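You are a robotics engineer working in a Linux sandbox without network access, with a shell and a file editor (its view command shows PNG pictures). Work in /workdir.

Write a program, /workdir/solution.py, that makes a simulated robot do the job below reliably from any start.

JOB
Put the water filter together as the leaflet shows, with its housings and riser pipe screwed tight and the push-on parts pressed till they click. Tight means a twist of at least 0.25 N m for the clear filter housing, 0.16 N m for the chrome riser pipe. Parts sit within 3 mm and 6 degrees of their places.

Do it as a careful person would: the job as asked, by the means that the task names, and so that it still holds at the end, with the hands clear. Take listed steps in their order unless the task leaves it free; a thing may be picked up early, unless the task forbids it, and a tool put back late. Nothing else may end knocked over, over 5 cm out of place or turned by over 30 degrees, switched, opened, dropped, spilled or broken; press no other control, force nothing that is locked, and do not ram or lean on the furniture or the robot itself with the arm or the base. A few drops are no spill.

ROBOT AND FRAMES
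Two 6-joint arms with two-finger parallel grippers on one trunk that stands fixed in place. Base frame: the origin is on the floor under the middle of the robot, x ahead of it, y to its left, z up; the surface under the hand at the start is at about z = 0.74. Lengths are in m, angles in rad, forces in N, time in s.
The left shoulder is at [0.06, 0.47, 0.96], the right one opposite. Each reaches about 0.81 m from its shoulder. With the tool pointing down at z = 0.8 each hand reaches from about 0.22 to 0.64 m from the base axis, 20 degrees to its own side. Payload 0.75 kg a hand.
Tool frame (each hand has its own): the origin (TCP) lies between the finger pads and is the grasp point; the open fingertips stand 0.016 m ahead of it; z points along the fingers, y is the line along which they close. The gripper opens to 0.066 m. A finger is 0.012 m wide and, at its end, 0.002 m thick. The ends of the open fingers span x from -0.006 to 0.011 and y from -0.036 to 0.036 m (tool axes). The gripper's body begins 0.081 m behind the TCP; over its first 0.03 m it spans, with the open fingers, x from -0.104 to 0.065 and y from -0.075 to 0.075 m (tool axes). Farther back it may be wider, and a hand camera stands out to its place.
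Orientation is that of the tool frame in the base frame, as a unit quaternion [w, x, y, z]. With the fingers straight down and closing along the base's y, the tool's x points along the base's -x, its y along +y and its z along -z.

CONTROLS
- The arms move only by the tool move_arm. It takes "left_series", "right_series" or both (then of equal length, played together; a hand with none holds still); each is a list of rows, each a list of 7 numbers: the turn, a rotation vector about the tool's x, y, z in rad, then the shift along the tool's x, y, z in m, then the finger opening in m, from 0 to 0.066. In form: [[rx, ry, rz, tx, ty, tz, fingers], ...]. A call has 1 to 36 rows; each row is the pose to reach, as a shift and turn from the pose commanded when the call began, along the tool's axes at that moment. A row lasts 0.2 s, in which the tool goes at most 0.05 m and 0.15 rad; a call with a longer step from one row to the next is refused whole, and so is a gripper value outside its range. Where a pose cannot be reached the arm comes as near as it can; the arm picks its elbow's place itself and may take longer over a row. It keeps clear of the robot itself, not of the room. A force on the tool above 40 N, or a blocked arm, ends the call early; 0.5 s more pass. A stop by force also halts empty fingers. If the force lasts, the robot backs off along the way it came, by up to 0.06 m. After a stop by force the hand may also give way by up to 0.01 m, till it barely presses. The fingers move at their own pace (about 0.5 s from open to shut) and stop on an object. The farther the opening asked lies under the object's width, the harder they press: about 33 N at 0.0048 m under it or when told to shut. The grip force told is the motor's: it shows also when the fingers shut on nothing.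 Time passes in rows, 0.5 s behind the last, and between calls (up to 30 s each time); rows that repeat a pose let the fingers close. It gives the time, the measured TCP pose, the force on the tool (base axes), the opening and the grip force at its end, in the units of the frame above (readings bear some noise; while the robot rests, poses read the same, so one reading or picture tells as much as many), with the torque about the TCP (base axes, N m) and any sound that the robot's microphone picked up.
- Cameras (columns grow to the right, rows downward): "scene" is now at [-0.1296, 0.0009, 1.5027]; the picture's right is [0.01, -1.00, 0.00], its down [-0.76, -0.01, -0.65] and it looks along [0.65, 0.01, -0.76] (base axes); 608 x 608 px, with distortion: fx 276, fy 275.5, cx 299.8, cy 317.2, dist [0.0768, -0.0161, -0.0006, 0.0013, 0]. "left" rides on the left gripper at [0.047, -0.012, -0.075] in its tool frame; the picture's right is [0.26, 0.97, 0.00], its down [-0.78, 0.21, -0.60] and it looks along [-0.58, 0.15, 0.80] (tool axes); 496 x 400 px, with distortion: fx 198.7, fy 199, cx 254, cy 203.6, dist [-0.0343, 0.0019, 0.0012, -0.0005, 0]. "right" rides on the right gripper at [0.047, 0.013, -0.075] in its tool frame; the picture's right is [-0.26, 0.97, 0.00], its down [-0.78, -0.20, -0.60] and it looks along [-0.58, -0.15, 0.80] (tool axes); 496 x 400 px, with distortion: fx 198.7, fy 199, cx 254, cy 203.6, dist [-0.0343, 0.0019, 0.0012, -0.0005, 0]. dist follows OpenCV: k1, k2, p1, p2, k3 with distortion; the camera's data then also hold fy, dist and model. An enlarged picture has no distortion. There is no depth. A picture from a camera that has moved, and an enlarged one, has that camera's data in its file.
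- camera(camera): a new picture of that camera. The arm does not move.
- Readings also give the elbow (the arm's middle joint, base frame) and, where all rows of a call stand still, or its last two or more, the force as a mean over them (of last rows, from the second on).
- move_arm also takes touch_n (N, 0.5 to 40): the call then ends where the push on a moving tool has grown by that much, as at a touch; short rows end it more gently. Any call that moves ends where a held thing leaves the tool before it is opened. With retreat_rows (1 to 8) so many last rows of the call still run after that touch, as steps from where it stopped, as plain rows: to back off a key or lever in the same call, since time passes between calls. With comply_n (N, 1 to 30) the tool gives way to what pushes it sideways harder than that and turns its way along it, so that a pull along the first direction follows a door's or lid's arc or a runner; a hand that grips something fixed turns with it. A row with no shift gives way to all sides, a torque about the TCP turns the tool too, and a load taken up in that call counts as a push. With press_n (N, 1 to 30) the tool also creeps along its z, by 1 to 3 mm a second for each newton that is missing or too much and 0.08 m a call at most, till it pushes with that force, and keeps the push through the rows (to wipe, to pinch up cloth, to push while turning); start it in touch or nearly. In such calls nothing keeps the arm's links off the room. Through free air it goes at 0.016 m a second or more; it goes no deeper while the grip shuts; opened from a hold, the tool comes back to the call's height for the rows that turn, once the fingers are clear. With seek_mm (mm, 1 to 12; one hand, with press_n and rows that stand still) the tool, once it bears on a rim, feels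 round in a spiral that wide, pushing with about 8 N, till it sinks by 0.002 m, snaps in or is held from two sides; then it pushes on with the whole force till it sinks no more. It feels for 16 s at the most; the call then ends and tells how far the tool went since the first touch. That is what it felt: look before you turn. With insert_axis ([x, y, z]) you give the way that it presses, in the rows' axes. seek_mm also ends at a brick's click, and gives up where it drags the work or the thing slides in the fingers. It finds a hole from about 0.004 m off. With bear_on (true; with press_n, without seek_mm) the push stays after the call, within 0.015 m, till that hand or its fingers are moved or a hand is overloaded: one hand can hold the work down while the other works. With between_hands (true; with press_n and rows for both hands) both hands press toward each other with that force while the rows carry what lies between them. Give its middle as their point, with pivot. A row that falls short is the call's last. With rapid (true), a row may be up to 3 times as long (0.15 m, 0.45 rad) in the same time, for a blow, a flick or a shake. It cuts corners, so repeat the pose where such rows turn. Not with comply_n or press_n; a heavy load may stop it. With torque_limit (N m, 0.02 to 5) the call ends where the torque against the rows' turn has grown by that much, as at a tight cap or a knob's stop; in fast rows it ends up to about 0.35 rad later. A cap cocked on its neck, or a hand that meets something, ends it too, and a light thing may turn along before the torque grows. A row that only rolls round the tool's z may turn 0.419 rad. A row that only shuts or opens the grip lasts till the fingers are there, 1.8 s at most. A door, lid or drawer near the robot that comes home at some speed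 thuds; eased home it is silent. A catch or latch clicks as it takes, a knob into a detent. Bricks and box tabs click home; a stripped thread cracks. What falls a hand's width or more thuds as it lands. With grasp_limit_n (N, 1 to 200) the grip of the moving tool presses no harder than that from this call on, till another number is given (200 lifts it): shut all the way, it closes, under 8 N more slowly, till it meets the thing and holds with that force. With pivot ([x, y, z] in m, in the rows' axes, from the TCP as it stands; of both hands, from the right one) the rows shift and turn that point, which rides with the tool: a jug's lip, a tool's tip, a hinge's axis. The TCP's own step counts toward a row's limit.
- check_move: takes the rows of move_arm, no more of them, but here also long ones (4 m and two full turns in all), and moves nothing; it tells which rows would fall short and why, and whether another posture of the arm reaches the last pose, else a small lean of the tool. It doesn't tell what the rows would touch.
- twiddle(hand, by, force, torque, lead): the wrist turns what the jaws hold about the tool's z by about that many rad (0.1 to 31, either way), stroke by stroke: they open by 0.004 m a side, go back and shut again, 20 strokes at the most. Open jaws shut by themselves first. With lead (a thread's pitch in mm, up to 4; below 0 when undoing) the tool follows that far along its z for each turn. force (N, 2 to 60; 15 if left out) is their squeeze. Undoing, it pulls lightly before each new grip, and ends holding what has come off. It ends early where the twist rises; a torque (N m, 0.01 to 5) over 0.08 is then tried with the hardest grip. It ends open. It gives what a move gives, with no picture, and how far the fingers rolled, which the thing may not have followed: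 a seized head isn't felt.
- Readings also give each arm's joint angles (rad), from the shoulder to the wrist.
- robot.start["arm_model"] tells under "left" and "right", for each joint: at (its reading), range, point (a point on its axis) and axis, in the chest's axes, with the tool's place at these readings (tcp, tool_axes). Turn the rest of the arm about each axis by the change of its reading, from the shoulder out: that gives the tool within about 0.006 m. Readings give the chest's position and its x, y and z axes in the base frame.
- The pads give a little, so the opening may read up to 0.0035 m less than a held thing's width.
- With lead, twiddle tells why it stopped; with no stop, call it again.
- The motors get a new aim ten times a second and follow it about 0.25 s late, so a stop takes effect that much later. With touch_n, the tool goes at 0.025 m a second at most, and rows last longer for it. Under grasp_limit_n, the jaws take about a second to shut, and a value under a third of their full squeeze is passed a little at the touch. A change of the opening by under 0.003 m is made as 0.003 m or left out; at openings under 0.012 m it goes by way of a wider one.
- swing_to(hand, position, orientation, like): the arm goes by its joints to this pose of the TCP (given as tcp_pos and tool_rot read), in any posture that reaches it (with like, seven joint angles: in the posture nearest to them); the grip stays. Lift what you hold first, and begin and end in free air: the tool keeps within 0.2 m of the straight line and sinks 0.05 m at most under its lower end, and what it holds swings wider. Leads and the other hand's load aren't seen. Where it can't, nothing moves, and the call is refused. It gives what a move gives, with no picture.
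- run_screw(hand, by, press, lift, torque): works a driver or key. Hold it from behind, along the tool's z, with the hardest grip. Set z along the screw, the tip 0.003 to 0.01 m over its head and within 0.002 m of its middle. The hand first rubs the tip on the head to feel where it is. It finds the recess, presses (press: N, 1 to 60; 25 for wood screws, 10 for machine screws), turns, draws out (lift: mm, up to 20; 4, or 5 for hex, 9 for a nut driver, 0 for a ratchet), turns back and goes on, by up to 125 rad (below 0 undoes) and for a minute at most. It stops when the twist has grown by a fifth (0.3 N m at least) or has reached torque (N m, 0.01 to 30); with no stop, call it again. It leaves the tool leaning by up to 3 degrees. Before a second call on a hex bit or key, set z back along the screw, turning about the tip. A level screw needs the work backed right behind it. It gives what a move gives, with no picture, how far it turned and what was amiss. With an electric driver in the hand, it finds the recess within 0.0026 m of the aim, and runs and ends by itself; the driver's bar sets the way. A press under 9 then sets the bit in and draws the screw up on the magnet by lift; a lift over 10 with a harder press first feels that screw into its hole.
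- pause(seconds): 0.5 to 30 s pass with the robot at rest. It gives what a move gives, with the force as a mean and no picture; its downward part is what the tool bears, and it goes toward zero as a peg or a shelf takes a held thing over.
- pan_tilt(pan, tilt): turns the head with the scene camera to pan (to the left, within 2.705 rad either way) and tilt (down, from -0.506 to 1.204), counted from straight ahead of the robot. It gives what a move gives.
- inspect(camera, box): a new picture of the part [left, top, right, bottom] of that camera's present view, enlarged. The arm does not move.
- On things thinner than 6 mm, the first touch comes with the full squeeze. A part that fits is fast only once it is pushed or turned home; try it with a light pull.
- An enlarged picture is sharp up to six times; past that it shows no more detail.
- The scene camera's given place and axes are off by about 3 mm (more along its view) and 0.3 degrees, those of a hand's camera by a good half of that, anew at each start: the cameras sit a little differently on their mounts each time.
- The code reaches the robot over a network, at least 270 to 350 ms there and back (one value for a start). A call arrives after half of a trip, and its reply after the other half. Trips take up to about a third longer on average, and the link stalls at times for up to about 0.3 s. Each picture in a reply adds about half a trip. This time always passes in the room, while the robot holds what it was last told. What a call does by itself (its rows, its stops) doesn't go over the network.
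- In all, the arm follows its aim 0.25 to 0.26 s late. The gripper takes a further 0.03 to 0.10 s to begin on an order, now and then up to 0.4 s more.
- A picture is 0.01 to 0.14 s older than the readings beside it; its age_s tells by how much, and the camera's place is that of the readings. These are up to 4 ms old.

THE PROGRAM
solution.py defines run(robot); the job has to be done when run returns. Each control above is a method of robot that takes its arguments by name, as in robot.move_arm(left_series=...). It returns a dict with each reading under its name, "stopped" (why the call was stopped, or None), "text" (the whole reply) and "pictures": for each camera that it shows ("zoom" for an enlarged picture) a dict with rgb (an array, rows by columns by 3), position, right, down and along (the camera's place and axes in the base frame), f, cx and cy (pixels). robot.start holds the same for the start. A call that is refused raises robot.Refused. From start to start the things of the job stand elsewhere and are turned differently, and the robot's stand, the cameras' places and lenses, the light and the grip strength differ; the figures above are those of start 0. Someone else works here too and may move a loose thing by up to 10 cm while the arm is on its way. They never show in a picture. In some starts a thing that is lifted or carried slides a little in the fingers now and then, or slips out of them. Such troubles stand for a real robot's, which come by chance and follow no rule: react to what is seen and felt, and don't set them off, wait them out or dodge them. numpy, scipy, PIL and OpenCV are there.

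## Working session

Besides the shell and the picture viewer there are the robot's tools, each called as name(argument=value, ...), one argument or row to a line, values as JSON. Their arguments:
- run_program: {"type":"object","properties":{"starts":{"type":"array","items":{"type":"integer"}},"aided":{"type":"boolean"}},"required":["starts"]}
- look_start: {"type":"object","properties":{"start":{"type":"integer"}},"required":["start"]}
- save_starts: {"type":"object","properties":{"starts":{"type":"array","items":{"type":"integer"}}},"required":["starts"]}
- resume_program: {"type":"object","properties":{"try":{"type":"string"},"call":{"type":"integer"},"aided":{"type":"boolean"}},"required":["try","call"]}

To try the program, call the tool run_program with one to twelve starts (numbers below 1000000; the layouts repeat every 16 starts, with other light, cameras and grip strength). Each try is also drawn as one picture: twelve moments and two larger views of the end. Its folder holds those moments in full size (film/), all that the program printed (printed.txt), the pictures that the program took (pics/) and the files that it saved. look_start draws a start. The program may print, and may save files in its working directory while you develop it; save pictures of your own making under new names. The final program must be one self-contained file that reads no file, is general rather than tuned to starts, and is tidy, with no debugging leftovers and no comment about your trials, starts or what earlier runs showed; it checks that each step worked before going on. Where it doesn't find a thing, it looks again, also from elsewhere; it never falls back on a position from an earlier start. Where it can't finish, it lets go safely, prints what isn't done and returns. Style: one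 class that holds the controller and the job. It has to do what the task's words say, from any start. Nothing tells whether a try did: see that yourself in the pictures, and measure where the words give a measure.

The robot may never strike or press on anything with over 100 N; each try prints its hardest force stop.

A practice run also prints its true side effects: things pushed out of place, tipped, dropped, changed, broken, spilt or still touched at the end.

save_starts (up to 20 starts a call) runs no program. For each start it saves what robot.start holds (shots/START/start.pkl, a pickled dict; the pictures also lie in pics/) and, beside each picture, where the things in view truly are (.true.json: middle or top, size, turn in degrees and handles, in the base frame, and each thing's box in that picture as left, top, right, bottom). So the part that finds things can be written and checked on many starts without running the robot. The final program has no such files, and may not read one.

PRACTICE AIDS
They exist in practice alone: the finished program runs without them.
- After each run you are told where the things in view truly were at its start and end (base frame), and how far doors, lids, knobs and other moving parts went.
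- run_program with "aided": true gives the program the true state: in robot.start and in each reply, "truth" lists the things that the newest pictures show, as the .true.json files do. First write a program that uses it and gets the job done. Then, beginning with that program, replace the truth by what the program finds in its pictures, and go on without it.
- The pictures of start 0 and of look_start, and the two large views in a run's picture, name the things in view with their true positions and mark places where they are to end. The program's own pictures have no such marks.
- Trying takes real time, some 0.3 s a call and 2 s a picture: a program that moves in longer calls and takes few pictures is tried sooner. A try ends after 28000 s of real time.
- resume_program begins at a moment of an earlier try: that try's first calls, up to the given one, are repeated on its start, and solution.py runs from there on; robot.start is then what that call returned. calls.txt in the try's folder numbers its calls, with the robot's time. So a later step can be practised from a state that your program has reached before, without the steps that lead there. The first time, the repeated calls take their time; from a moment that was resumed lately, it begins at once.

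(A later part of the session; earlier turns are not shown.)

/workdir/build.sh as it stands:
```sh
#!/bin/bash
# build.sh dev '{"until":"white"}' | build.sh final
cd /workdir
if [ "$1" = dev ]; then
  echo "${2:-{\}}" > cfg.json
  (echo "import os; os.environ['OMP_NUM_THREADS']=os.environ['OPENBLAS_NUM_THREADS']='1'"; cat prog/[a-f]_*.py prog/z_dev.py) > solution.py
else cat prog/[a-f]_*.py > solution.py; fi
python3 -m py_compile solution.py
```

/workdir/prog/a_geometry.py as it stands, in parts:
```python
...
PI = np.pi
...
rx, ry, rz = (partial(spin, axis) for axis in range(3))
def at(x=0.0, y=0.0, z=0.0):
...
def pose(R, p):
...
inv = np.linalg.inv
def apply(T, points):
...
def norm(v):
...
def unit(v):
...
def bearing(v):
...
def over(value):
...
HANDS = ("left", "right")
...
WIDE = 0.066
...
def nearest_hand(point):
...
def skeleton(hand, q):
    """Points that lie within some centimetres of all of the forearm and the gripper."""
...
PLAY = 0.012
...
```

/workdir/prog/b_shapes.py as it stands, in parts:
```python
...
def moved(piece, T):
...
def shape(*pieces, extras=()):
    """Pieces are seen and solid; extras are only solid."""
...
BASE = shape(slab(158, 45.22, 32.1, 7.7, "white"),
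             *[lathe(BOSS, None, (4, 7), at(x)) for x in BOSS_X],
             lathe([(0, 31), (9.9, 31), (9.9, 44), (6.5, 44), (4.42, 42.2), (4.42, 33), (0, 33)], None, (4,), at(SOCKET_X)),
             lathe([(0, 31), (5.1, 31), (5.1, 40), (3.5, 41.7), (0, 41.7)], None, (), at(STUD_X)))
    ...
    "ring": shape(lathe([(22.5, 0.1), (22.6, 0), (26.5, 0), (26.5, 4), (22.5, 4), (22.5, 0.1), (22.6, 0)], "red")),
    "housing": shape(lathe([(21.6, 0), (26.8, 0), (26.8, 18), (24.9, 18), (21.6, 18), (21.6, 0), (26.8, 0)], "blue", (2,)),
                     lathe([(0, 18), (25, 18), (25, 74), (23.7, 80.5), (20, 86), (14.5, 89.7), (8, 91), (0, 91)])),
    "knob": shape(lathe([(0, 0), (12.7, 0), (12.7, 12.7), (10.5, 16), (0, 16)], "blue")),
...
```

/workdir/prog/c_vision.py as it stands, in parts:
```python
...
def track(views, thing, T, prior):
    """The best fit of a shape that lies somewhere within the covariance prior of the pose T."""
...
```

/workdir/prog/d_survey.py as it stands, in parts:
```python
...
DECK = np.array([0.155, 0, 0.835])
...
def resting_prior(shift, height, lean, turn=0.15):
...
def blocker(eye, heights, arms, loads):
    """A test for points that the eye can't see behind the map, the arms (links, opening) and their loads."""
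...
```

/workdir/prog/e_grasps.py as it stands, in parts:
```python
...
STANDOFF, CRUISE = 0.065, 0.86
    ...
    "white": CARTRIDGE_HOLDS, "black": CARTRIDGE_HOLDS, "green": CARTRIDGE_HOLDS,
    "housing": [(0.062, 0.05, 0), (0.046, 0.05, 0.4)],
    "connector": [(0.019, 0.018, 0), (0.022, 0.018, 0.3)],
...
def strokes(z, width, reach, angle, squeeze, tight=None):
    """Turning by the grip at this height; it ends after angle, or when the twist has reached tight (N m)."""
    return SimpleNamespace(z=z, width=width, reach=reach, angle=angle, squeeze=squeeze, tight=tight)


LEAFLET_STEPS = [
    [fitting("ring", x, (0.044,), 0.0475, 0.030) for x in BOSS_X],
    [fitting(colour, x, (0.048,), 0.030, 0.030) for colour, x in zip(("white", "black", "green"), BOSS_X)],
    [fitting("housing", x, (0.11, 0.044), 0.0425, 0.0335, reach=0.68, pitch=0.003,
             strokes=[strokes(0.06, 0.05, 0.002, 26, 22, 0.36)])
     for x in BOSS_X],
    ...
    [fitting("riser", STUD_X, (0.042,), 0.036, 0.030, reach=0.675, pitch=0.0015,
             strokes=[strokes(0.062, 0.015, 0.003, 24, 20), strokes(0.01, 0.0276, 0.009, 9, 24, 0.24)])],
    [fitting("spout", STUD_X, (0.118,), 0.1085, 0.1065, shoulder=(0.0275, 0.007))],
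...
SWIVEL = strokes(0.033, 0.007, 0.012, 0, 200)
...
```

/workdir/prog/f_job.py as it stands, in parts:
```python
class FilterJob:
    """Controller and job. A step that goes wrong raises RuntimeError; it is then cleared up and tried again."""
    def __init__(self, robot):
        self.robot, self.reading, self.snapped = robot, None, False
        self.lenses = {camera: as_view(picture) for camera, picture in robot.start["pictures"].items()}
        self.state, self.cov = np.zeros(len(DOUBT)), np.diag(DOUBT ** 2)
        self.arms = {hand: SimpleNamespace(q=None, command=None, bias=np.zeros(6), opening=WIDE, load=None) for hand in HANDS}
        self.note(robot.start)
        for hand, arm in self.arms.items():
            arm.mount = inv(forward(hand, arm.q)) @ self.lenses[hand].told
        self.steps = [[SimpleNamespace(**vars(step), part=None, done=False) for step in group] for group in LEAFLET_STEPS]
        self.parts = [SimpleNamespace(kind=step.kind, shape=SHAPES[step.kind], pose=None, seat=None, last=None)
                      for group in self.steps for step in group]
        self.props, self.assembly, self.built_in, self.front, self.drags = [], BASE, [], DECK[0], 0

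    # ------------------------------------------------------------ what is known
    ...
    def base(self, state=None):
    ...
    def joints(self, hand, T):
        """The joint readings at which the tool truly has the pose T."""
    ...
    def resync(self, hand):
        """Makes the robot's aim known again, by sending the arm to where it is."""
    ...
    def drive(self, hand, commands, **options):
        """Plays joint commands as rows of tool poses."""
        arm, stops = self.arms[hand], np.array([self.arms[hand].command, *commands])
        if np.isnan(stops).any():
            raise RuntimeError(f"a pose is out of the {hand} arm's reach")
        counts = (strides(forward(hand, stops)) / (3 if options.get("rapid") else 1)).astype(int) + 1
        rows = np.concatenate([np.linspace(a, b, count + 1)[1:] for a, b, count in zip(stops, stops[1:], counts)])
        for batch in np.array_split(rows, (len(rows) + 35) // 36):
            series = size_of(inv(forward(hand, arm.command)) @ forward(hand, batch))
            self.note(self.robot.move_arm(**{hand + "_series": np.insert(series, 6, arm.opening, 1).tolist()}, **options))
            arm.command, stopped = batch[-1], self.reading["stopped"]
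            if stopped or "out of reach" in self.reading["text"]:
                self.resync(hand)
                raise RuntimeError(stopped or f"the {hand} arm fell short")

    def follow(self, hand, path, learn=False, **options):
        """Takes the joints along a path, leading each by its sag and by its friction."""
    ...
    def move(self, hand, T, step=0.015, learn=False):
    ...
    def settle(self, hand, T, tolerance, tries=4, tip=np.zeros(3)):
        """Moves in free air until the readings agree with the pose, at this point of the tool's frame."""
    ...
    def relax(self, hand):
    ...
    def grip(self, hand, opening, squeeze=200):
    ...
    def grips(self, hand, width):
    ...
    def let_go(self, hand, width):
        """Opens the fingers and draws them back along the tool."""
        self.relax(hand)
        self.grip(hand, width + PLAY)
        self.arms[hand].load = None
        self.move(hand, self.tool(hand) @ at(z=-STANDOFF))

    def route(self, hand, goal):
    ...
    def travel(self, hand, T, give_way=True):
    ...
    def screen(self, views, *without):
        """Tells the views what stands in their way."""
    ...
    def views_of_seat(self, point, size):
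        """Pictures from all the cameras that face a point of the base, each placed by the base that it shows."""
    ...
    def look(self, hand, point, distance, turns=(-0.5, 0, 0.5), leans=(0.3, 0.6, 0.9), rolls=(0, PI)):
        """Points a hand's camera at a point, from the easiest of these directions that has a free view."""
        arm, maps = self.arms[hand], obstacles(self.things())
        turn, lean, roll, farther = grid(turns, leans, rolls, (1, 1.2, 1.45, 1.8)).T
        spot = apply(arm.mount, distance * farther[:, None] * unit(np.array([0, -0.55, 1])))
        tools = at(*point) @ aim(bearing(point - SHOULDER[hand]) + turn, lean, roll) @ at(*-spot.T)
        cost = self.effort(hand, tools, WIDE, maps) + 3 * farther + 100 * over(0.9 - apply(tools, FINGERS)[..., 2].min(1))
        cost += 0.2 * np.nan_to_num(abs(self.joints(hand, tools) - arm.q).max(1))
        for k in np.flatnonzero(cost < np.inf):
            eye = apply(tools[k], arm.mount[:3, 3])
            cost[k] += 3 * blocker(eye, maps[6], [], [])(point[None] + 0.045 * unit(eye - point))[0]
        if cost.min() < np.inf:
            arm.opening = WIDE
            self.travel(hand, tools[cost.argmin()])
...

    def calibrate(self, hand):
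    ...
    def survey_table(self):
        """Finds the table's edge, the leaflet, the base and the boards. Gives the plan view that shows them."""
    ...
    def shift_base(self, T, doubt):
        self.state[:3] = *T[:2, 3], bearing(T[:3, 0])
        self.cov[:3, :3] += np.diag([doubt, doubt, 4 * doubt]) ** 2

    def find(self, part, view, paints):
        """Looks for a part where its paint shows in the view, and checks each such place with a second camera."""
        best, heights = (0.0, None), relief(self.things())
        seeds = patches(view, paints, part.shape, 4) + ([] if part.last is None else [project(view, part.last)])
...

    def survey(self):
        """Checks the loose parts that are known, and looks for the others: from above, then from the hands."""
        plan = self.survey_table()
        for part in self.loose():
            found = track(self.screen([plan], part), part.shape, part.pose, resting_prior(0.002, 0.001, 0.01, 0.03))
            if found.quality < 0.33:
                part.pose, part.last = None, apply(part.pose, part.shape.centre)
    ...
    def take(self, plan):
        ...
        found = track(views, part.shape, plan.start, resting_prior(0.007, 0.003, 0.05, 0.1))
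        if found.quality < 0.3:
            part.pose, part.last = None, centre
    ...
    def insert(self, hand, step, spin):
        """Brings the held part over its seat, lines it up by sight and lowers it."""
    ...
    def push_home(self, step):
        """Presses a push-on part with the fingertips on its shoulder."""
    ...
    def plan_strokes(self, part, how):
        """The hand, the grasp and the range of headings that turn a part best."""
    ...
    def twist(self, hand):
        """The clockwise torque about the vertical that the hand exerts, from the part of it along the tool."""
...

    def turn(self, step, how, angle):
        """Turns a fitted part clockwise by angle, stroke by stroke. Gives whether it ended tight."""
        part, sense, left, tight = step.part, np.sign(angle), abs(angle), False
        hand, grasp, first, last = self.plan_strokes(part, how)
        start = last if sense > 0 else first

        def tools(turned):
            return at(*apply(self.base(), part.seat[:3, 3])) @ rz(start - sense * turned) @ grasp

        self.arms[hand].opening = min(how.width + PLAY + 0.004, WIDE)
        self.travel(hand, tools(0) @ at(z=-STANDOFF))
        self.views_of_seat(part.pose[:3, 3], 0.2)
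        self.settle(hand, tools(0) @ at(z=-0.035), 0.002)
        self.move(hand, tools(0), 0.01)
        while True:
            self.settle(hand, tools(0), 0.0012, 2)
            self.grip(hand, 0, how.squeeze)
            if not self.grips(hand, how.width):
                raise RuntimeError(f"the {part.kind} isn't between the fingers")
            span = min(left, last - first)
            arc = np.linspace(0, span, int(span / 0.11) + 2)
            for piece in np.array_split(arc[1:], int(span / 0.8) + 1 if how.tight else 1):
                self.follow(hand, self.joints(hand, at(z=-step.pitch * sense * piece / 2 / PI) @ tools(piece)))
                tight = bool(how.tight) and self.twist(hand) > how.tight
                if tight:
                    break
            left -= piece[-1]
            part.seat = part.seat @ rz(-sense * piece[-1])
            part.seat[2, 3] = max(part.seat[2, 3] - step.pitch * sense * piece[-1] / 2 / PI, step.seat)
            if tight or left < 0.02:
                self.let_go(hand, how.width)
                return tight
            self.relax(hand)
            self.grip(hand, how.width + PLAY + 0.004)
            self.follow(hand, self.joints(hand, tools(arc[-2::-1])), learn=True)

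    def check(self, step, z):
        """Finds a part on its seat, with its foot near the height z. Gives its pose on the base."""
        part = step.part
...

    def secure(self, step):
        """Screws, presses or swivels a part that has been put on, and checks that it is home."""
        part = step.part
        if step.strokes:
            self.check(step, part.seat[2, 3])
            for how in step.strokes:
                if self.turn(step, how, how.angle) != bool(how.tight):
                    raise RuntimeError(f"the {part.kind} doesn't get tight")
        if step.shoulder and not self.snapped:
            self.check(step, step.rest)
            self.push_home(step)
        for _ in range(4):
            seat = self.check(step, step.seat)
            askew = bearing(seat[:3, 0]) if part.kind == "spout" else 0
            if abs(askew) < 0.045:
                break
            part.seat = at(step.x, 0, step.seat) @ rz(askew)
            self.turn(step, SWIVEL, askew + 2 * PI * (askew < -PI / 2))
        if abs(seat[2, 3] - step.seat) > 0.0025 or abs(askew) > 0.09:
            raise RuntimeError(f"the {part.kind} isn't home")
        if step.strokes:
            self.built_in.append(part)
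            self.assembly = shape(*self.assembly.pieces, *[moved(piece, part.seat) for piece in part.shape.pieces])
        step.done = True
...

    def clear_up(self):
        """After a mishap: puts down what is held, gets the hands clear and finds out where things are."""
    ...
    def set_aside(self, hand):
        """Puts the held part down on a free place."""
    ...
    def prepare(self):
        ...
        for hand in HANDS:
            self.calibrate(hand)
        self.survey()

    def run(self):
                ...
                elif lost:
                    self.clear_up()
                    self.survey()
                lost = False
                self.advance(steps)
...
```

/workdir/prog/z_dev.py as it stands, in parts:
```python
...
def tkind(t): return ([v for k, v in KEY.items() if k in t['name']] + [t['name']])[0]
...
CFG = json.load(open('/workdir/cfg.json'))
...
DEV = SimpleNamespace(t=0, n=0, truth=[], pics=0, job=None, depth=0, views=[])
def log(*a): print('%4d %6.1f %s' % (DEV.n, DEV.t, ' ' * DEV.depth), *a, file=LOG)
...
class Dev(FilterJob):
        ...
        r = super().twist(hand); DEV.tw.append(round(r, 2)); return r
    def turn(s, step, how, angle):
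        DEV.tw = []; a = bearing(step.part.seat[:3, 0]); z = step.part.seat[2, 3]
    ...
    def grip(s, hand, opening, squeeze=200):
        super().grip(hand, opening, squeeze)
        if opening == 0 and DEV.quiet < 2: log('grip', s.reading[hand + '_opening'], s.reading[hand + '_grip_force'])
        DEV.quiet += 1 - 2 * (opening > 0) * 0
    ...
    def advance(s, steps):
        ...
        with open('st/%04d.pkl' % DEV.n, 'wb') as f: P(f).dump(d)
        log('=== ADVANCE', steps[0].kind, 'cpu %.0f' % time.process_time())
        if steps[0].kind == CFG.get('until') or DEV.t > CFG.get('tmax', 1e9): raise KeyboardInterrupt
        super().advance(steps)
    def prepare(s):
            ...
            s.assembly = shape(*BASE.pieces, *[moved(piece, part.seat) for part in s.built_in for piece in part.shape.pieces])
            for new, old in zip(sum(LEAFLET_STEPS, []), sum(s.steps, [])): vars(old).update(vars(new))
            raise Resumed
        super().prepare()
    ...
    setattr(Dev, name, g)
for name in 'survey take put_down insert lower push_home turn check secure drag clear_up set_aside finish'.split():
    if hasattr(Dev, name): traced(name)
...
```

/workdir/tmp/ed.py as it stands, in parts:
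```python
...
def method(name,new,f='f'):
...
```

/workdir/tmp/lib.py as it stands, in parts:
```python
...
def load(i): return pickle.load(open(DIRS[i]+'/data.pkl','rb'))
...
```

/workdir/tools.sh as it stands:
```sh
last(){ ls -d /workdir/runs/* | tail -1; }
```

```bash
cd /workdir && python - <<'E'
import sys; sys.path.insert(0,'tmp'); from ed import *
rep('b','''[(21.6, 0), (26.8, 0), (26.8, 18), (24.9, 18), (21.6, 18), (21.6, 0), (26.8, 0)]''','''[(21.6, 0), (26.7, 0), (26.7, 20), (25.4, 20), (21.6, 20), (21.6, 0), (26.7, 0)]''')
rep('b','''[(0, 18), (25, 18), (25, 74), (23.7, 80.5), (20, 86), (14.5, 89.7), (8, 91), (0, 91)]''','''[(0, 20), (25.4, 20), (25.4, 77.4), (24, 83), (20.4, 87.5), (16, 90.2), (11, 91), (0, 91)]''')
rep('e','''"housing": [(0.062, 0.05, 0), (0.046, 0.05, 0.4)]''','''"housing": [(0.062, 0.0508, 0), (0.046, 0.0508, 0.4)]''')
rep('e','''strokes=[strokes(0.06, 0.05, 0.002, 26, 22, 0.36)])''','''strokes=[strokes(0.06, 0.0508, 0.002, 17.8, 20), strokes(0.06, 0.0508, 0.002, 9, 26, 0.26)])''')
rep('e','''strokes(0.01, 0.0276, 0.009, 9, 24, 0.24)''','''strokes(0.01, 0.0276, 0.009, 9, 200, 0.18)''')
rep('e','''"""Turning by the grip at this height; it ends after angle, or when the twist has reached tight (N m)."""''','''"""Turning by a grip at this height; it ends after angle, or when the twist stays above tight (N m)."""''')
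rep('f','part=None, done=False)','part=None, turned=0, fast=False, done=False)')
rep('f','''        self.props, self.assembly, self.built_in, self.front, self.drags = [], BASE, [], DECK[0], 0
''','''        self.props, self.assembly, self.built_in, self.front, self.drags = [], BASE, [], DECK[0], 0
''')
rep('f','opening=WIDE, load=None) for hand in HANDS}','opening=WIDE, load=None, halted=False)\n                     for hand in HANDS}')
rep('f','''            if stopped or "out of reach" in self.reading["text"]:
                self.resync(hand)''','''            arm.halted = bool(stopped)
            if stopped or "out of reach" in self.reading["text"]:
                self.resync(hand)''')
rep('f','''        cost += 0.2 * np.nan_to_num(abs(self.joints(hand, tools) - arm.q).max(1))
        for k in np.flatnonzero(cost < np.inf):
            eye = apply(tools[k], arm.mount[:3, 3])
            cost[k] += 3 * blocker(eye, maps[6], [], [])(point[None] + 0.045 * unit(eye - point))[0]
''','''        scene = unit(self.lenses["scene"].told[:3, 3] - point)
        for k in np.flatnonzero(cost < np.inf):
            eye, q = apply(tools[k], arm.mount[:3, 3]), self.joints(hand, tools[k])
            cost[k] += 3 * blocker(eye, maps[6], [], [])(point[None] + 0.045 * unit(eye - point))[0]
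            cost[k] += 0.2 * abs(q - arm.q).max() + 30 * over(0.11 - norm(np.cross(skeleton(hand, q) - point, scene)).min())
''')
rep('f','''        self.state[:3] = *T[:2, 3], bearing(T[:3, 0])
        self.cov[:3, :3] += np.diag([doubt, doubt, 4 * doubt]) ** 2
''','''        self.state[:3] = *T[:2, 3], bearing(T[:3, 0])
        self.doubt_base(doubt)

    def doubt_base(self, shift):
        self.cov[:3, :3] += np.diag([shift, shift, 5 * shift]) ** 2
''')
rep('f','''        self.relax(hand)
        return self.snapped or height <= 0.003''','''        self.relax(hand)
        self.doubt_base(0.0007)
        step.fast = self.snapped and bool(step.shoulder)
        return step.fast or height <= 0.003''')
rep('f','''        self.relax(hand)
        self.grip(hand, width + PLAY if width else 0)
''','''        self.relax(hand)
        self.doubt_base(0.002)
        step.fast = self.snapped
        self.grip(hand, width + PLAY if width else 0)
''')
method('turn','''
    def turn(self, step, how, angle):
        """Turns a fitted part clockwise, stroke by stroke, by angle or till it is tight. Gives whether it is."""
        part, sense, left, firm = step.part, np.sign(angle), abs(angle), 0
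        hand, grasp, first, last = self.plan_strokes(part, how)
        start, opening = last if sense > 0 else first, how.width + PLAY + 0.004

        def tools(turned):
            return at(*apply(self.base(), part.seat[:3, 3])) @ rz(start - sense * turned) @ grasp

        self.arms[hand].opening = min(opening, WIDE)
        self.travel(hand, tools(0) @ at(z=-STANDOFF))
        self.views_of_seat(part.pose[:3, 3], 0.2)
        self.doubt_base(0.003)
        self.settle(hand, tools(0) @ at(z=-0.035), 0.002)
        self.move(hand, tools(0), 0.01)
        while True:
            self.settle(hand, tools(0), 0.0015, 2)
            self.grip(hand, 0, how.squeeze)
            if not self.grips(hand, how.width):
                raise RuntimeError(f"the {part.kind} isn't between the fingers")
            span = min(max(left, 0.2 * firm), last - first)
            arc = np.linspace(0, span, int(span / 0.1) + 2)
            for piece in np.array_split(arc[1:], len(arc) // 2 if how.tight else 1):
                self.follow(hand, self.joints(hand, at(z=-step.pitch * sense * piece / 2 / PI) @ tools(piece)))
                firm = firm + 1 if how.tight and self.twist(hand) > how.tight else 0
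                if firm:
                    break
            left, step.turned = left - piece[-1], step.turned + piece[-1]
            part.seat = part.seat @ rz(-sense * piece[-1])
            part.seat[2, 3] = max(part.seat[2, 3] - step.pitch * piece[-1] / 2 / PI, step.seat)
            if firm == 3 or (left < 0.02 and not firm):
                self.let_go(hand, how.width)
                return firm == 3
            self.relax(hand)
            self.grip(hand, opening)
            self.follow(hand, self.joints(hand, tools(arc[arc < piece[-1]][::-1])), learn=True)
''')
method('check','''
    def seat_of(self, step, z):
        """Where a part is on the base, if it is on its seat with its foot near the height z. Else None."""
        part = step.part
        part.seat[2, 3] = z
        for hand in (None, nearest_hand(apply(self.base(), part.seat[:3, 3]))):
            point = apply(self.base() @ part.seat, part.shape.centre / 2)
            if hand:
                self.look(hand, point, 0.2, leans=(0.6, 0.9))
            views = self.screen(self.views_of_seat(point, 0.2), part)
            found = track(views, part.shape, self.base() @ part.seat, resting_prior(0.0015, 0.003, 0.03, 0.15))
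            seat = inv(self.base()) @ found.pose
            if found.quality > 0.25 and norm(seat[:2, 3] - [step.x, 0]) < 0.0028 and seat[2, 2] > np.cos(0.09):
                return seat
        return None

    def check(self, step, z):
        seat = self.seat_of(step, z)
        if seat is None:
            raise RuntimeError(f"the {step.kind} isn't on its seat")
        return seat

    def screw(self, step):
        coarse, fine = step.strokes
        if not step.turned:
            self.check(step, step.rest)
        if coarse.angle - step.turned > 0.3:
            self.turn(step, coarse, coarse.angle - step.turned)
        step.fast = self.turn(step, fine, fine.angle)
        if not step.fast:
            raise RuntimeError(f"the {step.kind} doesn't get tight")
''')
method('secure','''
    def secure(self, step):
        """Screws, presses or swivels a part that has been put on, and checks that it is home."""
        part = step.part
        if step.strokes and not step.fast:
            self.screw(step)
        if step.shoulder and not step.fast:
            self.check(step, step.rest)
            self.push_home(step)
        for _ in range(4):
            seat = self.check(step, step.seat)
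            askew = bearing(seat[:3, 0]) if part.kind == "spout" else 0
            if abs(askew) < 0.045:
                break
            part.seat = at(step.x, 0, step.seat) @ rz(askew)
            self.turn(step, SWIVEL, askew + 2 * PI * (askew < -PI / 2))
        if abs(seat[2, 3] - step.seat) > (0.004 if step.fast else 0.002) or abs(askew) > 0.09:
            raise RuntimeError(f"the {part.kind} isn't home")
        if step.strokes:
            self.built_in.append(part)
            self.assembly = shape(*self.assembly.pieces, *[moved(piece, part.seat) for piece in part.shape.pieces])
        step.done = True
''')
method('clear_up','''
    def free_hands(self):
        """Puts down what is held and draws the fingers off what they grip."""
        for hand, arm in self.arms.items():
            if arm.load and self.grips(hand, arm.load.width) and not arm.halted:
                self.set_aside(hand)
            elif arm.load or arm.opening == 0:
                self.let_go(hand, max(self.reading[hand + "_opening"], arm.load.width if arm.load else 0))

    def review(self, step):
        """Counts a part that was put on as loose again, if it hasn't stayed on its seat or its thread hasn't taken."""
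        part = step.part
        if step.fast or (step.strokes and 0 < step.turned < step.strokes[0].angle):
            return
        seat = self.seat_of(step, part.seat[2, 3])
        limit = step.rest - 0.002 if step.strokes and step.turned else max(step.seat + 0.002, step.rest - step.seat > 0.01 or step.rest + 0.003)
        if seat is None and step.turned or seat is not None and seat[2, 3] < limit:
            return
        part.pose, part.last = None if seat is None else self.base() @ seat, apply(self.base() @ part.seat, part.shape.centre)
        part.seat, step.part, step.turned = None, None, 0

    def recover(self):
        """After a mishap: gets the hands clear and finds out where things are."""
        self.free_hands()
        self.doubt_base(0.003)
        plan = self.survey_table()
        for step in sum(self.steps, []):
            if step.part and not step.done:
                self.review(step)
        self.survey(plan)
''')
rep('f','''        limit = step.rest - 0.002 if step.strokes and step.turned else max(step.seat + 0.002, step.rest - step.seat > 0.01 or step.rest + 0.003)
        if seat is None and step.turned or seat is not None and seat[2, 3] < limit:
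            return
''','''        if step.turned:
            stays = seat is None or seat[2, 3] < step.rest - 0.002
        else:
            stays = seat is not None and seat[2, 3] < (step.rest if step.strokes or step.shoulder else step.seat) + 0.002
        if stays:
            return
''')
rep('f','''    def survey(self):
        """Checks the loose parts that are known, and looks for the others: from above, then from the hands."""
        plan = self.survey_table()
''','''    def survey(self, plan):
        """Checks the loose parts that are known, and looks for the others: from above, then from the hands."""
''')
rep('f','found.quality < 0.33:','found.quality < 0.3:')
rep('f','''            self.calibrate(hand)
        self.survey()''','''            self.calibrate(hand)
        self.survey(self.survey_table())''')
rep('f','''                    self.clear_up()
                    self.survey()
''','''                    self.recover()
''')
rep('f','''            self.clear_up()
            for hand in HANDS:''','''            self.free_hands()
            for hand in HANDS:''')
rep('z','check secure drag clear_up set_aside','seat_of secure drag recover review set_aside')
rep('z','''        if opening == 0 and DEV.quiet < 2:''','''        if opening == 0 and hasattr(DEV, 'tw'): DEV.tw.append('|%.2f|' % FilterJob.twist(s, hand))
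        if opening == 0 and DEV.quiet < 2:''')
rep('z','''            for new, old in zip(sum(LEAFLET_STEPS, []), sum(s.steps, [])): vars(old).update(vars(new))
''','''            for new, old in zip(sum(LEAFLET_STEPS, []), sum(s.steps, [])): vars(old).update({'turned': 0, 'fast': False, **vars(old), **vars(new)})
            for arm in s.arms.values(): arm.halted = False
''')
rep('z','''        log('=== ADVANCE', steps[0].kind, 'cpu %.0f' % time.process_time())
''','''        log('=== ADVANCE', steps[0].kind, 'cpu %.0f' % time.process_time(), *[(t['centre'], t['yaw']) for t in DEV.truth if tkind(t) == 'base'])
''')
rep('z','''    def turn(s, step''','''    def recover(s):
        DEV.mis = getattr(DEV, 'mis', 0) + 1
        if DEV.mis > CFG.get('mis', 99): raise KeyboardInterrupt
        super().recover()
    def turn(s, step''')
E
./build.sh dev '{"resume":"/workdir/runs/034_start6/st/0493.pkl","mis":3}'
```

```text
(no output)
```

resume_program(
  try="034_start6",
  call=493,
  aided=true,
)

```text
start 6: the program ran to its end; ended at 1182 s after 182 calls; force stops 0; side effects: none; picture: runs/036_start6/film.png
truly, at the start (base frame, m): white filter base middle [0.372, 0.029, 0.764], turned -112.0 degrees; red seal ring middle [0.299, 0.423, 0.757], turned 88.0 degrees; white sediment cartridge middle [0.485, -0.203, 0.788], turned 96.0 degrees; red seal ring middle [0.297, 0.345, 0.757], turned 88.0 degrees; black carbon cartridge middle [0.583, -0.177, 0.78], turned 4.0 degrees; red seal ring middle [0.294, 0.267, 0.757], turned 88.0 degrees; green mineral cartridge middle [0.508, -0.128, 0.78], turned -63.0 degrees; clear filter housing middle [0.429, 0.419, 0.793], turned 88.0 degrees; clear filter housing middle [0.427, 0.341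, 0.793], turned 88.0 degrees; clear filter housing middle [0.424, 0.263, 0.793], turned 88.0 degrees; chrome riser pipe middle [0.328, -0.297, 0.759], turned 53.0 degrees; chrome swivel spout middle [0.383, -0.248, 0.757], turned -38.0 degrees; blue tap knob middle [0.375, -0.395, 0.756], turned 9.0 degrees; orange hose connector middle [0.399, -0.307, 0.757], turned 154.0 degrees; beige cartridge board middle [0.359, -0.293, 0.751], turned -89.0 degrees; green housing board middle [0.367, 0.343, 0.747], turned -92.0 degrees
truly, at the end (base frame, m): white filter base middle [0.37, 0.025, 0.764], turned -113.0 degrees; red seal ring middle [0.4, 0.097, 0.772], turned -95.0 degrees; white sediment cartridge middle [0.4, 0.097, 0.81], turned 133.0 degrees; red seal ring middle [0.369, 0.026, 0.772], turned -27.0 degrees; black carbon cartridge middle [0.37, 0.025, 0.81], turned 26.0 degrees; red seal ring middle [0.339, -0.046, 0.772], turned 18.0 degrees; green mineral cartridge middle [0.34, -0.046, 0.81], turned 64.0 degrees; clear filter housing middle [0.339, -0.046, 0.819], turned -59.0 degrees; clear filter housing middle [0.37, 0.025, 0.819], turned -76.0 degrees; clear filter housing middle [0.4, 0.097, 0.819], turned -30.0 degrees; chrome riser pipe middle [0.328, -0.297, 0.759], turned 90.0 degrees; chrome swivel spout middle [0.383, -0.248, 0.757], turned -38.0 degrees; blue tap knob middle [0.375, -0.395, 0.756], turned 9.0 degrees; orange hose connector middle [0.289, 0.136, 0.749], turned -30.0 degrees; green housing board middle [0.367, 0.343, 0.747], turned -92.0 degrees; beige cartridge board middle [0.359, -0.293, 0.751], turned -89.0 degrees
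Trying again: it found no way there; nothing moved.
Trying again: the left arm fell short.
Trying again: the left arm fell short.
Trying again: the left arm fell short.
```

```bash
cd /workdir && . tools.sh; grep -v "large\|track [a-z]* s q" $(last)/log.txt | cut -c1-330 | head -150
```

```text
 494    0.0  === ADVANCE housing cpu 1
 494    0.0  PLAN housing -0.078 left 0.4 lean0.0d az0.0 z64 spin 0.00  0.1s
 494    0.0  take 
 498  845.9   track housing ls q0.48 n152 off [0 8 0] [ 0.2  1.3 -2.3] d=[ 0.3 -0.2  0.2] tilt 0/0 
 501  851.9   grip 0.05 32.8
 502  853.7  insert left housing 0.0
 507  867.8   track housing sl q0.50 n124 off [ 5 -2  0] [0.2 0.2 0.2] d=[ 0.8 -0.1  0.6] tilt 0/0 [-78.  -1. 173.] t0 y88
 510  870.5   track housing sl q0.51 n124 off [0 0 0] [ 0.  -0.  -0.2] d=[ 0.4 -0.3  0.9] tilt 0/0 [-78.  -1. 161.] t0 y88
 513  873.9   track housing sl q0.57 n121 off [-3  2  0] [ 0.2  0.2 -0.9] d=[ 0.6 -1.  -0.4] tilt 0/0 [-79.  -1.  96.] t0 y88
 514  876.6   lower left housing 
 516  879.6    press 3 dz [0.6 0.3 0.2] F [-5.3  5.7  6.6] op 0.05
 520  885.3  secure housing
 520  885.3   seat_of housing 0.0425
 522  885.3    track housing sl q0.54 n146 off [-2  0  0] [-0.  -0.1  0.1] d=[ 0.6 -0.3  0.1] tilt 0/0 [-78.  -1.  88.] t0 y86
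 522  885.3   turn housing  17.8
 522  885.3    strokes left lean0.0d az0.0 z62 1.8
 528  895.2    grip 0.0496 18.3
 577 1028.1    turned housing dz 8.5 twist |-0.00| |-0.03| |-0.04| |-0.04| |-0.04| |-0.03| |-0.10| |0.00| |-0.01| |-0.11|
 577 1028.1   turn housing  9
 577 1028.1    strokes left lean0.2d az0.0 z63 1.8
 583 1039.0    grip 0.05 24.1
 603 1067.8    turned housing dz 0.5 twist |-0.04| -0.03 -0.07 -0.05 -0.08 0.08 0.01 0.28 |-0.11| 0.28 |-0.06| 0.33
 603 1067.8   seat_of housing 0.0335
 605 1067.8    track housing sl q0.54 n163 off [-1  0  0] [-0.  -0.   0.3] d=[ 0.7 -0.3  0.3] tilt 0/0 [-78.  -1.  79.] t0 y83
 605 1067.8  === ADVANCE connector cpu 7 ([0.37, 0.025, 0.764], -113.0)
 605 1067.8  PLAN connector -0.136 right 5.8 lean1.2u az0.0 z21 spin 0.00 rest 0.6s
 605 1067.8  take 
 608 1074.1   track connector rs q0.60 n43 off [-2 -3 -2] [-0.7 -3.  -1.4] d=[-0.1 -0.9 -0. ] tilt 89/90 
 611 1079.5   grip 0.0166 32.7
 612 1081.3  put_down right 
 616 1091.5   track connector rs q0.42 n21 off [-10   5   1] [-0.1 -0.4  0.2] d=[-0.2 -0.2  0.3] tilt 89/90 
 621 1099.8  === ADVANCE connector cpu 8 ([0.37, 0.025, 0.764], -113.0)
 621 1099.8  PLAN connector -0.136 left 1.9 lean0.8u az0.0 z26 spin 0.00  0.1s
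 621 1099.8  take 
 625 1111.7   track connector ls q0.53 n30 off [-5  2  4] [ 0.6  4.8 -0.1] d=[-1.  -0.8 -0.1] tilt 89/90 
 629 1117.7   STOP move_arm None | time_s: 1117.7 left_tcp_pos: [0.2735, 0.1101, 0.7773] left_tool_rot: [0.324, -0.471, 0.802, 0.173] left_ft_force: [1.4, -8.8, -3.3] left_moment: [0.23, 0.03, 0.1] left_opening: 0.0296 left_grip_force: 0.0 left_joint angles: [1.279, 0.85, 0.0, 1.407, -0.536, 1.459, 2.56] left_elbow: [0.136, 0.21
 630 1117.7   REFUSED swing_to it found no way there; nothing moved
 630 1117.7  recover
 640 1123.1   survey 
 640 1123.1  === ADVANCE connector cpu 12 ([0.37, 0.025, 0.764], -113.0)
 640 1123.1  PLAN connector -0.136 left 1.9 lean0.8u az0.0 z26 spin 0.00  0.1s
 640 1123.1  take 
 643 1135.9   track connector ls q0.52 n30 off [ 0  0 -2] [0.2 0.1 0. ] d=[-0.8 -0.7 -0. ] tilt 89/90 
 644 1138.3   STOP move_arm None | time_s: 1138.3 left_tcp_pos: [0.2655, 0.098, 0.7935] left_tool_rot: [0.326, -0.475, 0.799, 0.174] left_ft_force: [0.9, -3.2, 1.7] left_moment: [0.19, 0.08, 0.17] left_opening: 0.0296 left_grip_force: 0.1 left_joint angles: [1.302, 0.846, 0.0, 1.349, -0.522, 1.527, 2.557] left_elbow: [0.1301, 0.
 645 1139.3   MISHAP the left arm fell short
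 645 1139.3  recover
 655 1144.4   survey 
 655 1144.4  === ADVANCE connector cpu 16 ([0.37, 0.025, 0.764], -113.0)
 655 1144.4  PLAN connector -0.136 left 1.9 lean0.8u az0.0 z26 spin 0.00  0.1s
 655 1144.4  take 
 658 1157.1   track connector ls q0.51 n30 off [0 0 1] [ 0.2 -0.1  0.1] d=[-0.7 -0.8  0.1] tilt 89/90 
 659 1159.4   STOP move_arm None | time_s: 1159.4 left_tcp_pos: [0.2629, 0.0982, 0.7933] left_tool_rot: [0.326, -0.47, 0.801, 0.175] left_ft_force: [0.8, -3.2, 1.2] left_moment: [0.2, 0.07, 0.18] left_opening: 0.0296 left_grip_force: 0.1 left_joint angles: [1.307, 0.845, 0.0, 1.354, -0.522, 1.527, 2.552] left_elbow: [0.1291, 0.2
 660 1160.5   MISHAP the left arm fell short
 660 1160.5  recover
 670 1165.5   survey 
 670 1165.5  === ADVANCE connector cpu 21 ([0.37, 0.025, 0.764], -113.0)
 670 1165.5  PLAN connector -0.136 left 1.9 lean0.8u az0.0 z26 spin 0.00  0.1s
 670 1165.5  take 
 673 1178.7   track connector ls q0.51 n30 off [ 0  0 -1] [-0.2  0.1 -0.2] d=[-0.8 -0.7 -0.1] tilt 89/90 
 674 1181.0   STOP move_arm None | time_s: 1181.0 left_tcp_pos: [0.2661, 0.0988, 0.7938] left_tool_rot: [0.324, -0.472, 0.801, 0.176] left_ft_force: [0.4, -2.8, 2.4] left_moment: [0.19, 0.08, 0.12] left_opening: 0.0296 left_grip_force: 0.0 left_joint angles: [1.3, 0.845, 0.0, 1.351, -0.52, 1.527, 2.546] left_elbow: [0.1308, 0.21
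 675 1182.0   MISHAP the left arm fell short
 675 1182.0  recover
 675 1182.0  until
 675 1182.0  END cpu 21 mem 218 undone ['connector', 'riser', 'spout', 'knob']
```

```bash
cd /workdir; ls; wc -l prog/*.py; cat build.sh
```

```text
__pycache__
build.sh
cfg.json
data
mk.sh
pics
prog
runs
shots
solution.py
src
start0
tmp
tools.sh
   243 prog/a_geometry.py
   156 prog/b_shapes.py
   198 prog/c_vision.py
   183 prog/d_survey.py
   126 prog/e_grasps.py
   856 prog/f_job.py
   152 prog/z_dev.py
  1914 total
#!/bin/bash
# build.sh dev '{"until":"white"}' | build.sh final
cd /workdir
if [ "$1" = dev ]; then
  echo "${2:-{\}}" > cfg.json
  (echo "import os; os.environ['OMP_NUM_THREADS']=os.environ['OPENBLAS_NUM_THREADS']='1'"; cat prog/[a-f]_*.py prog/z_dev.py) > solution.py
else cat prog/[a-f]_*.py > solution.py; fi
python3 -m py_compile solution.py
```

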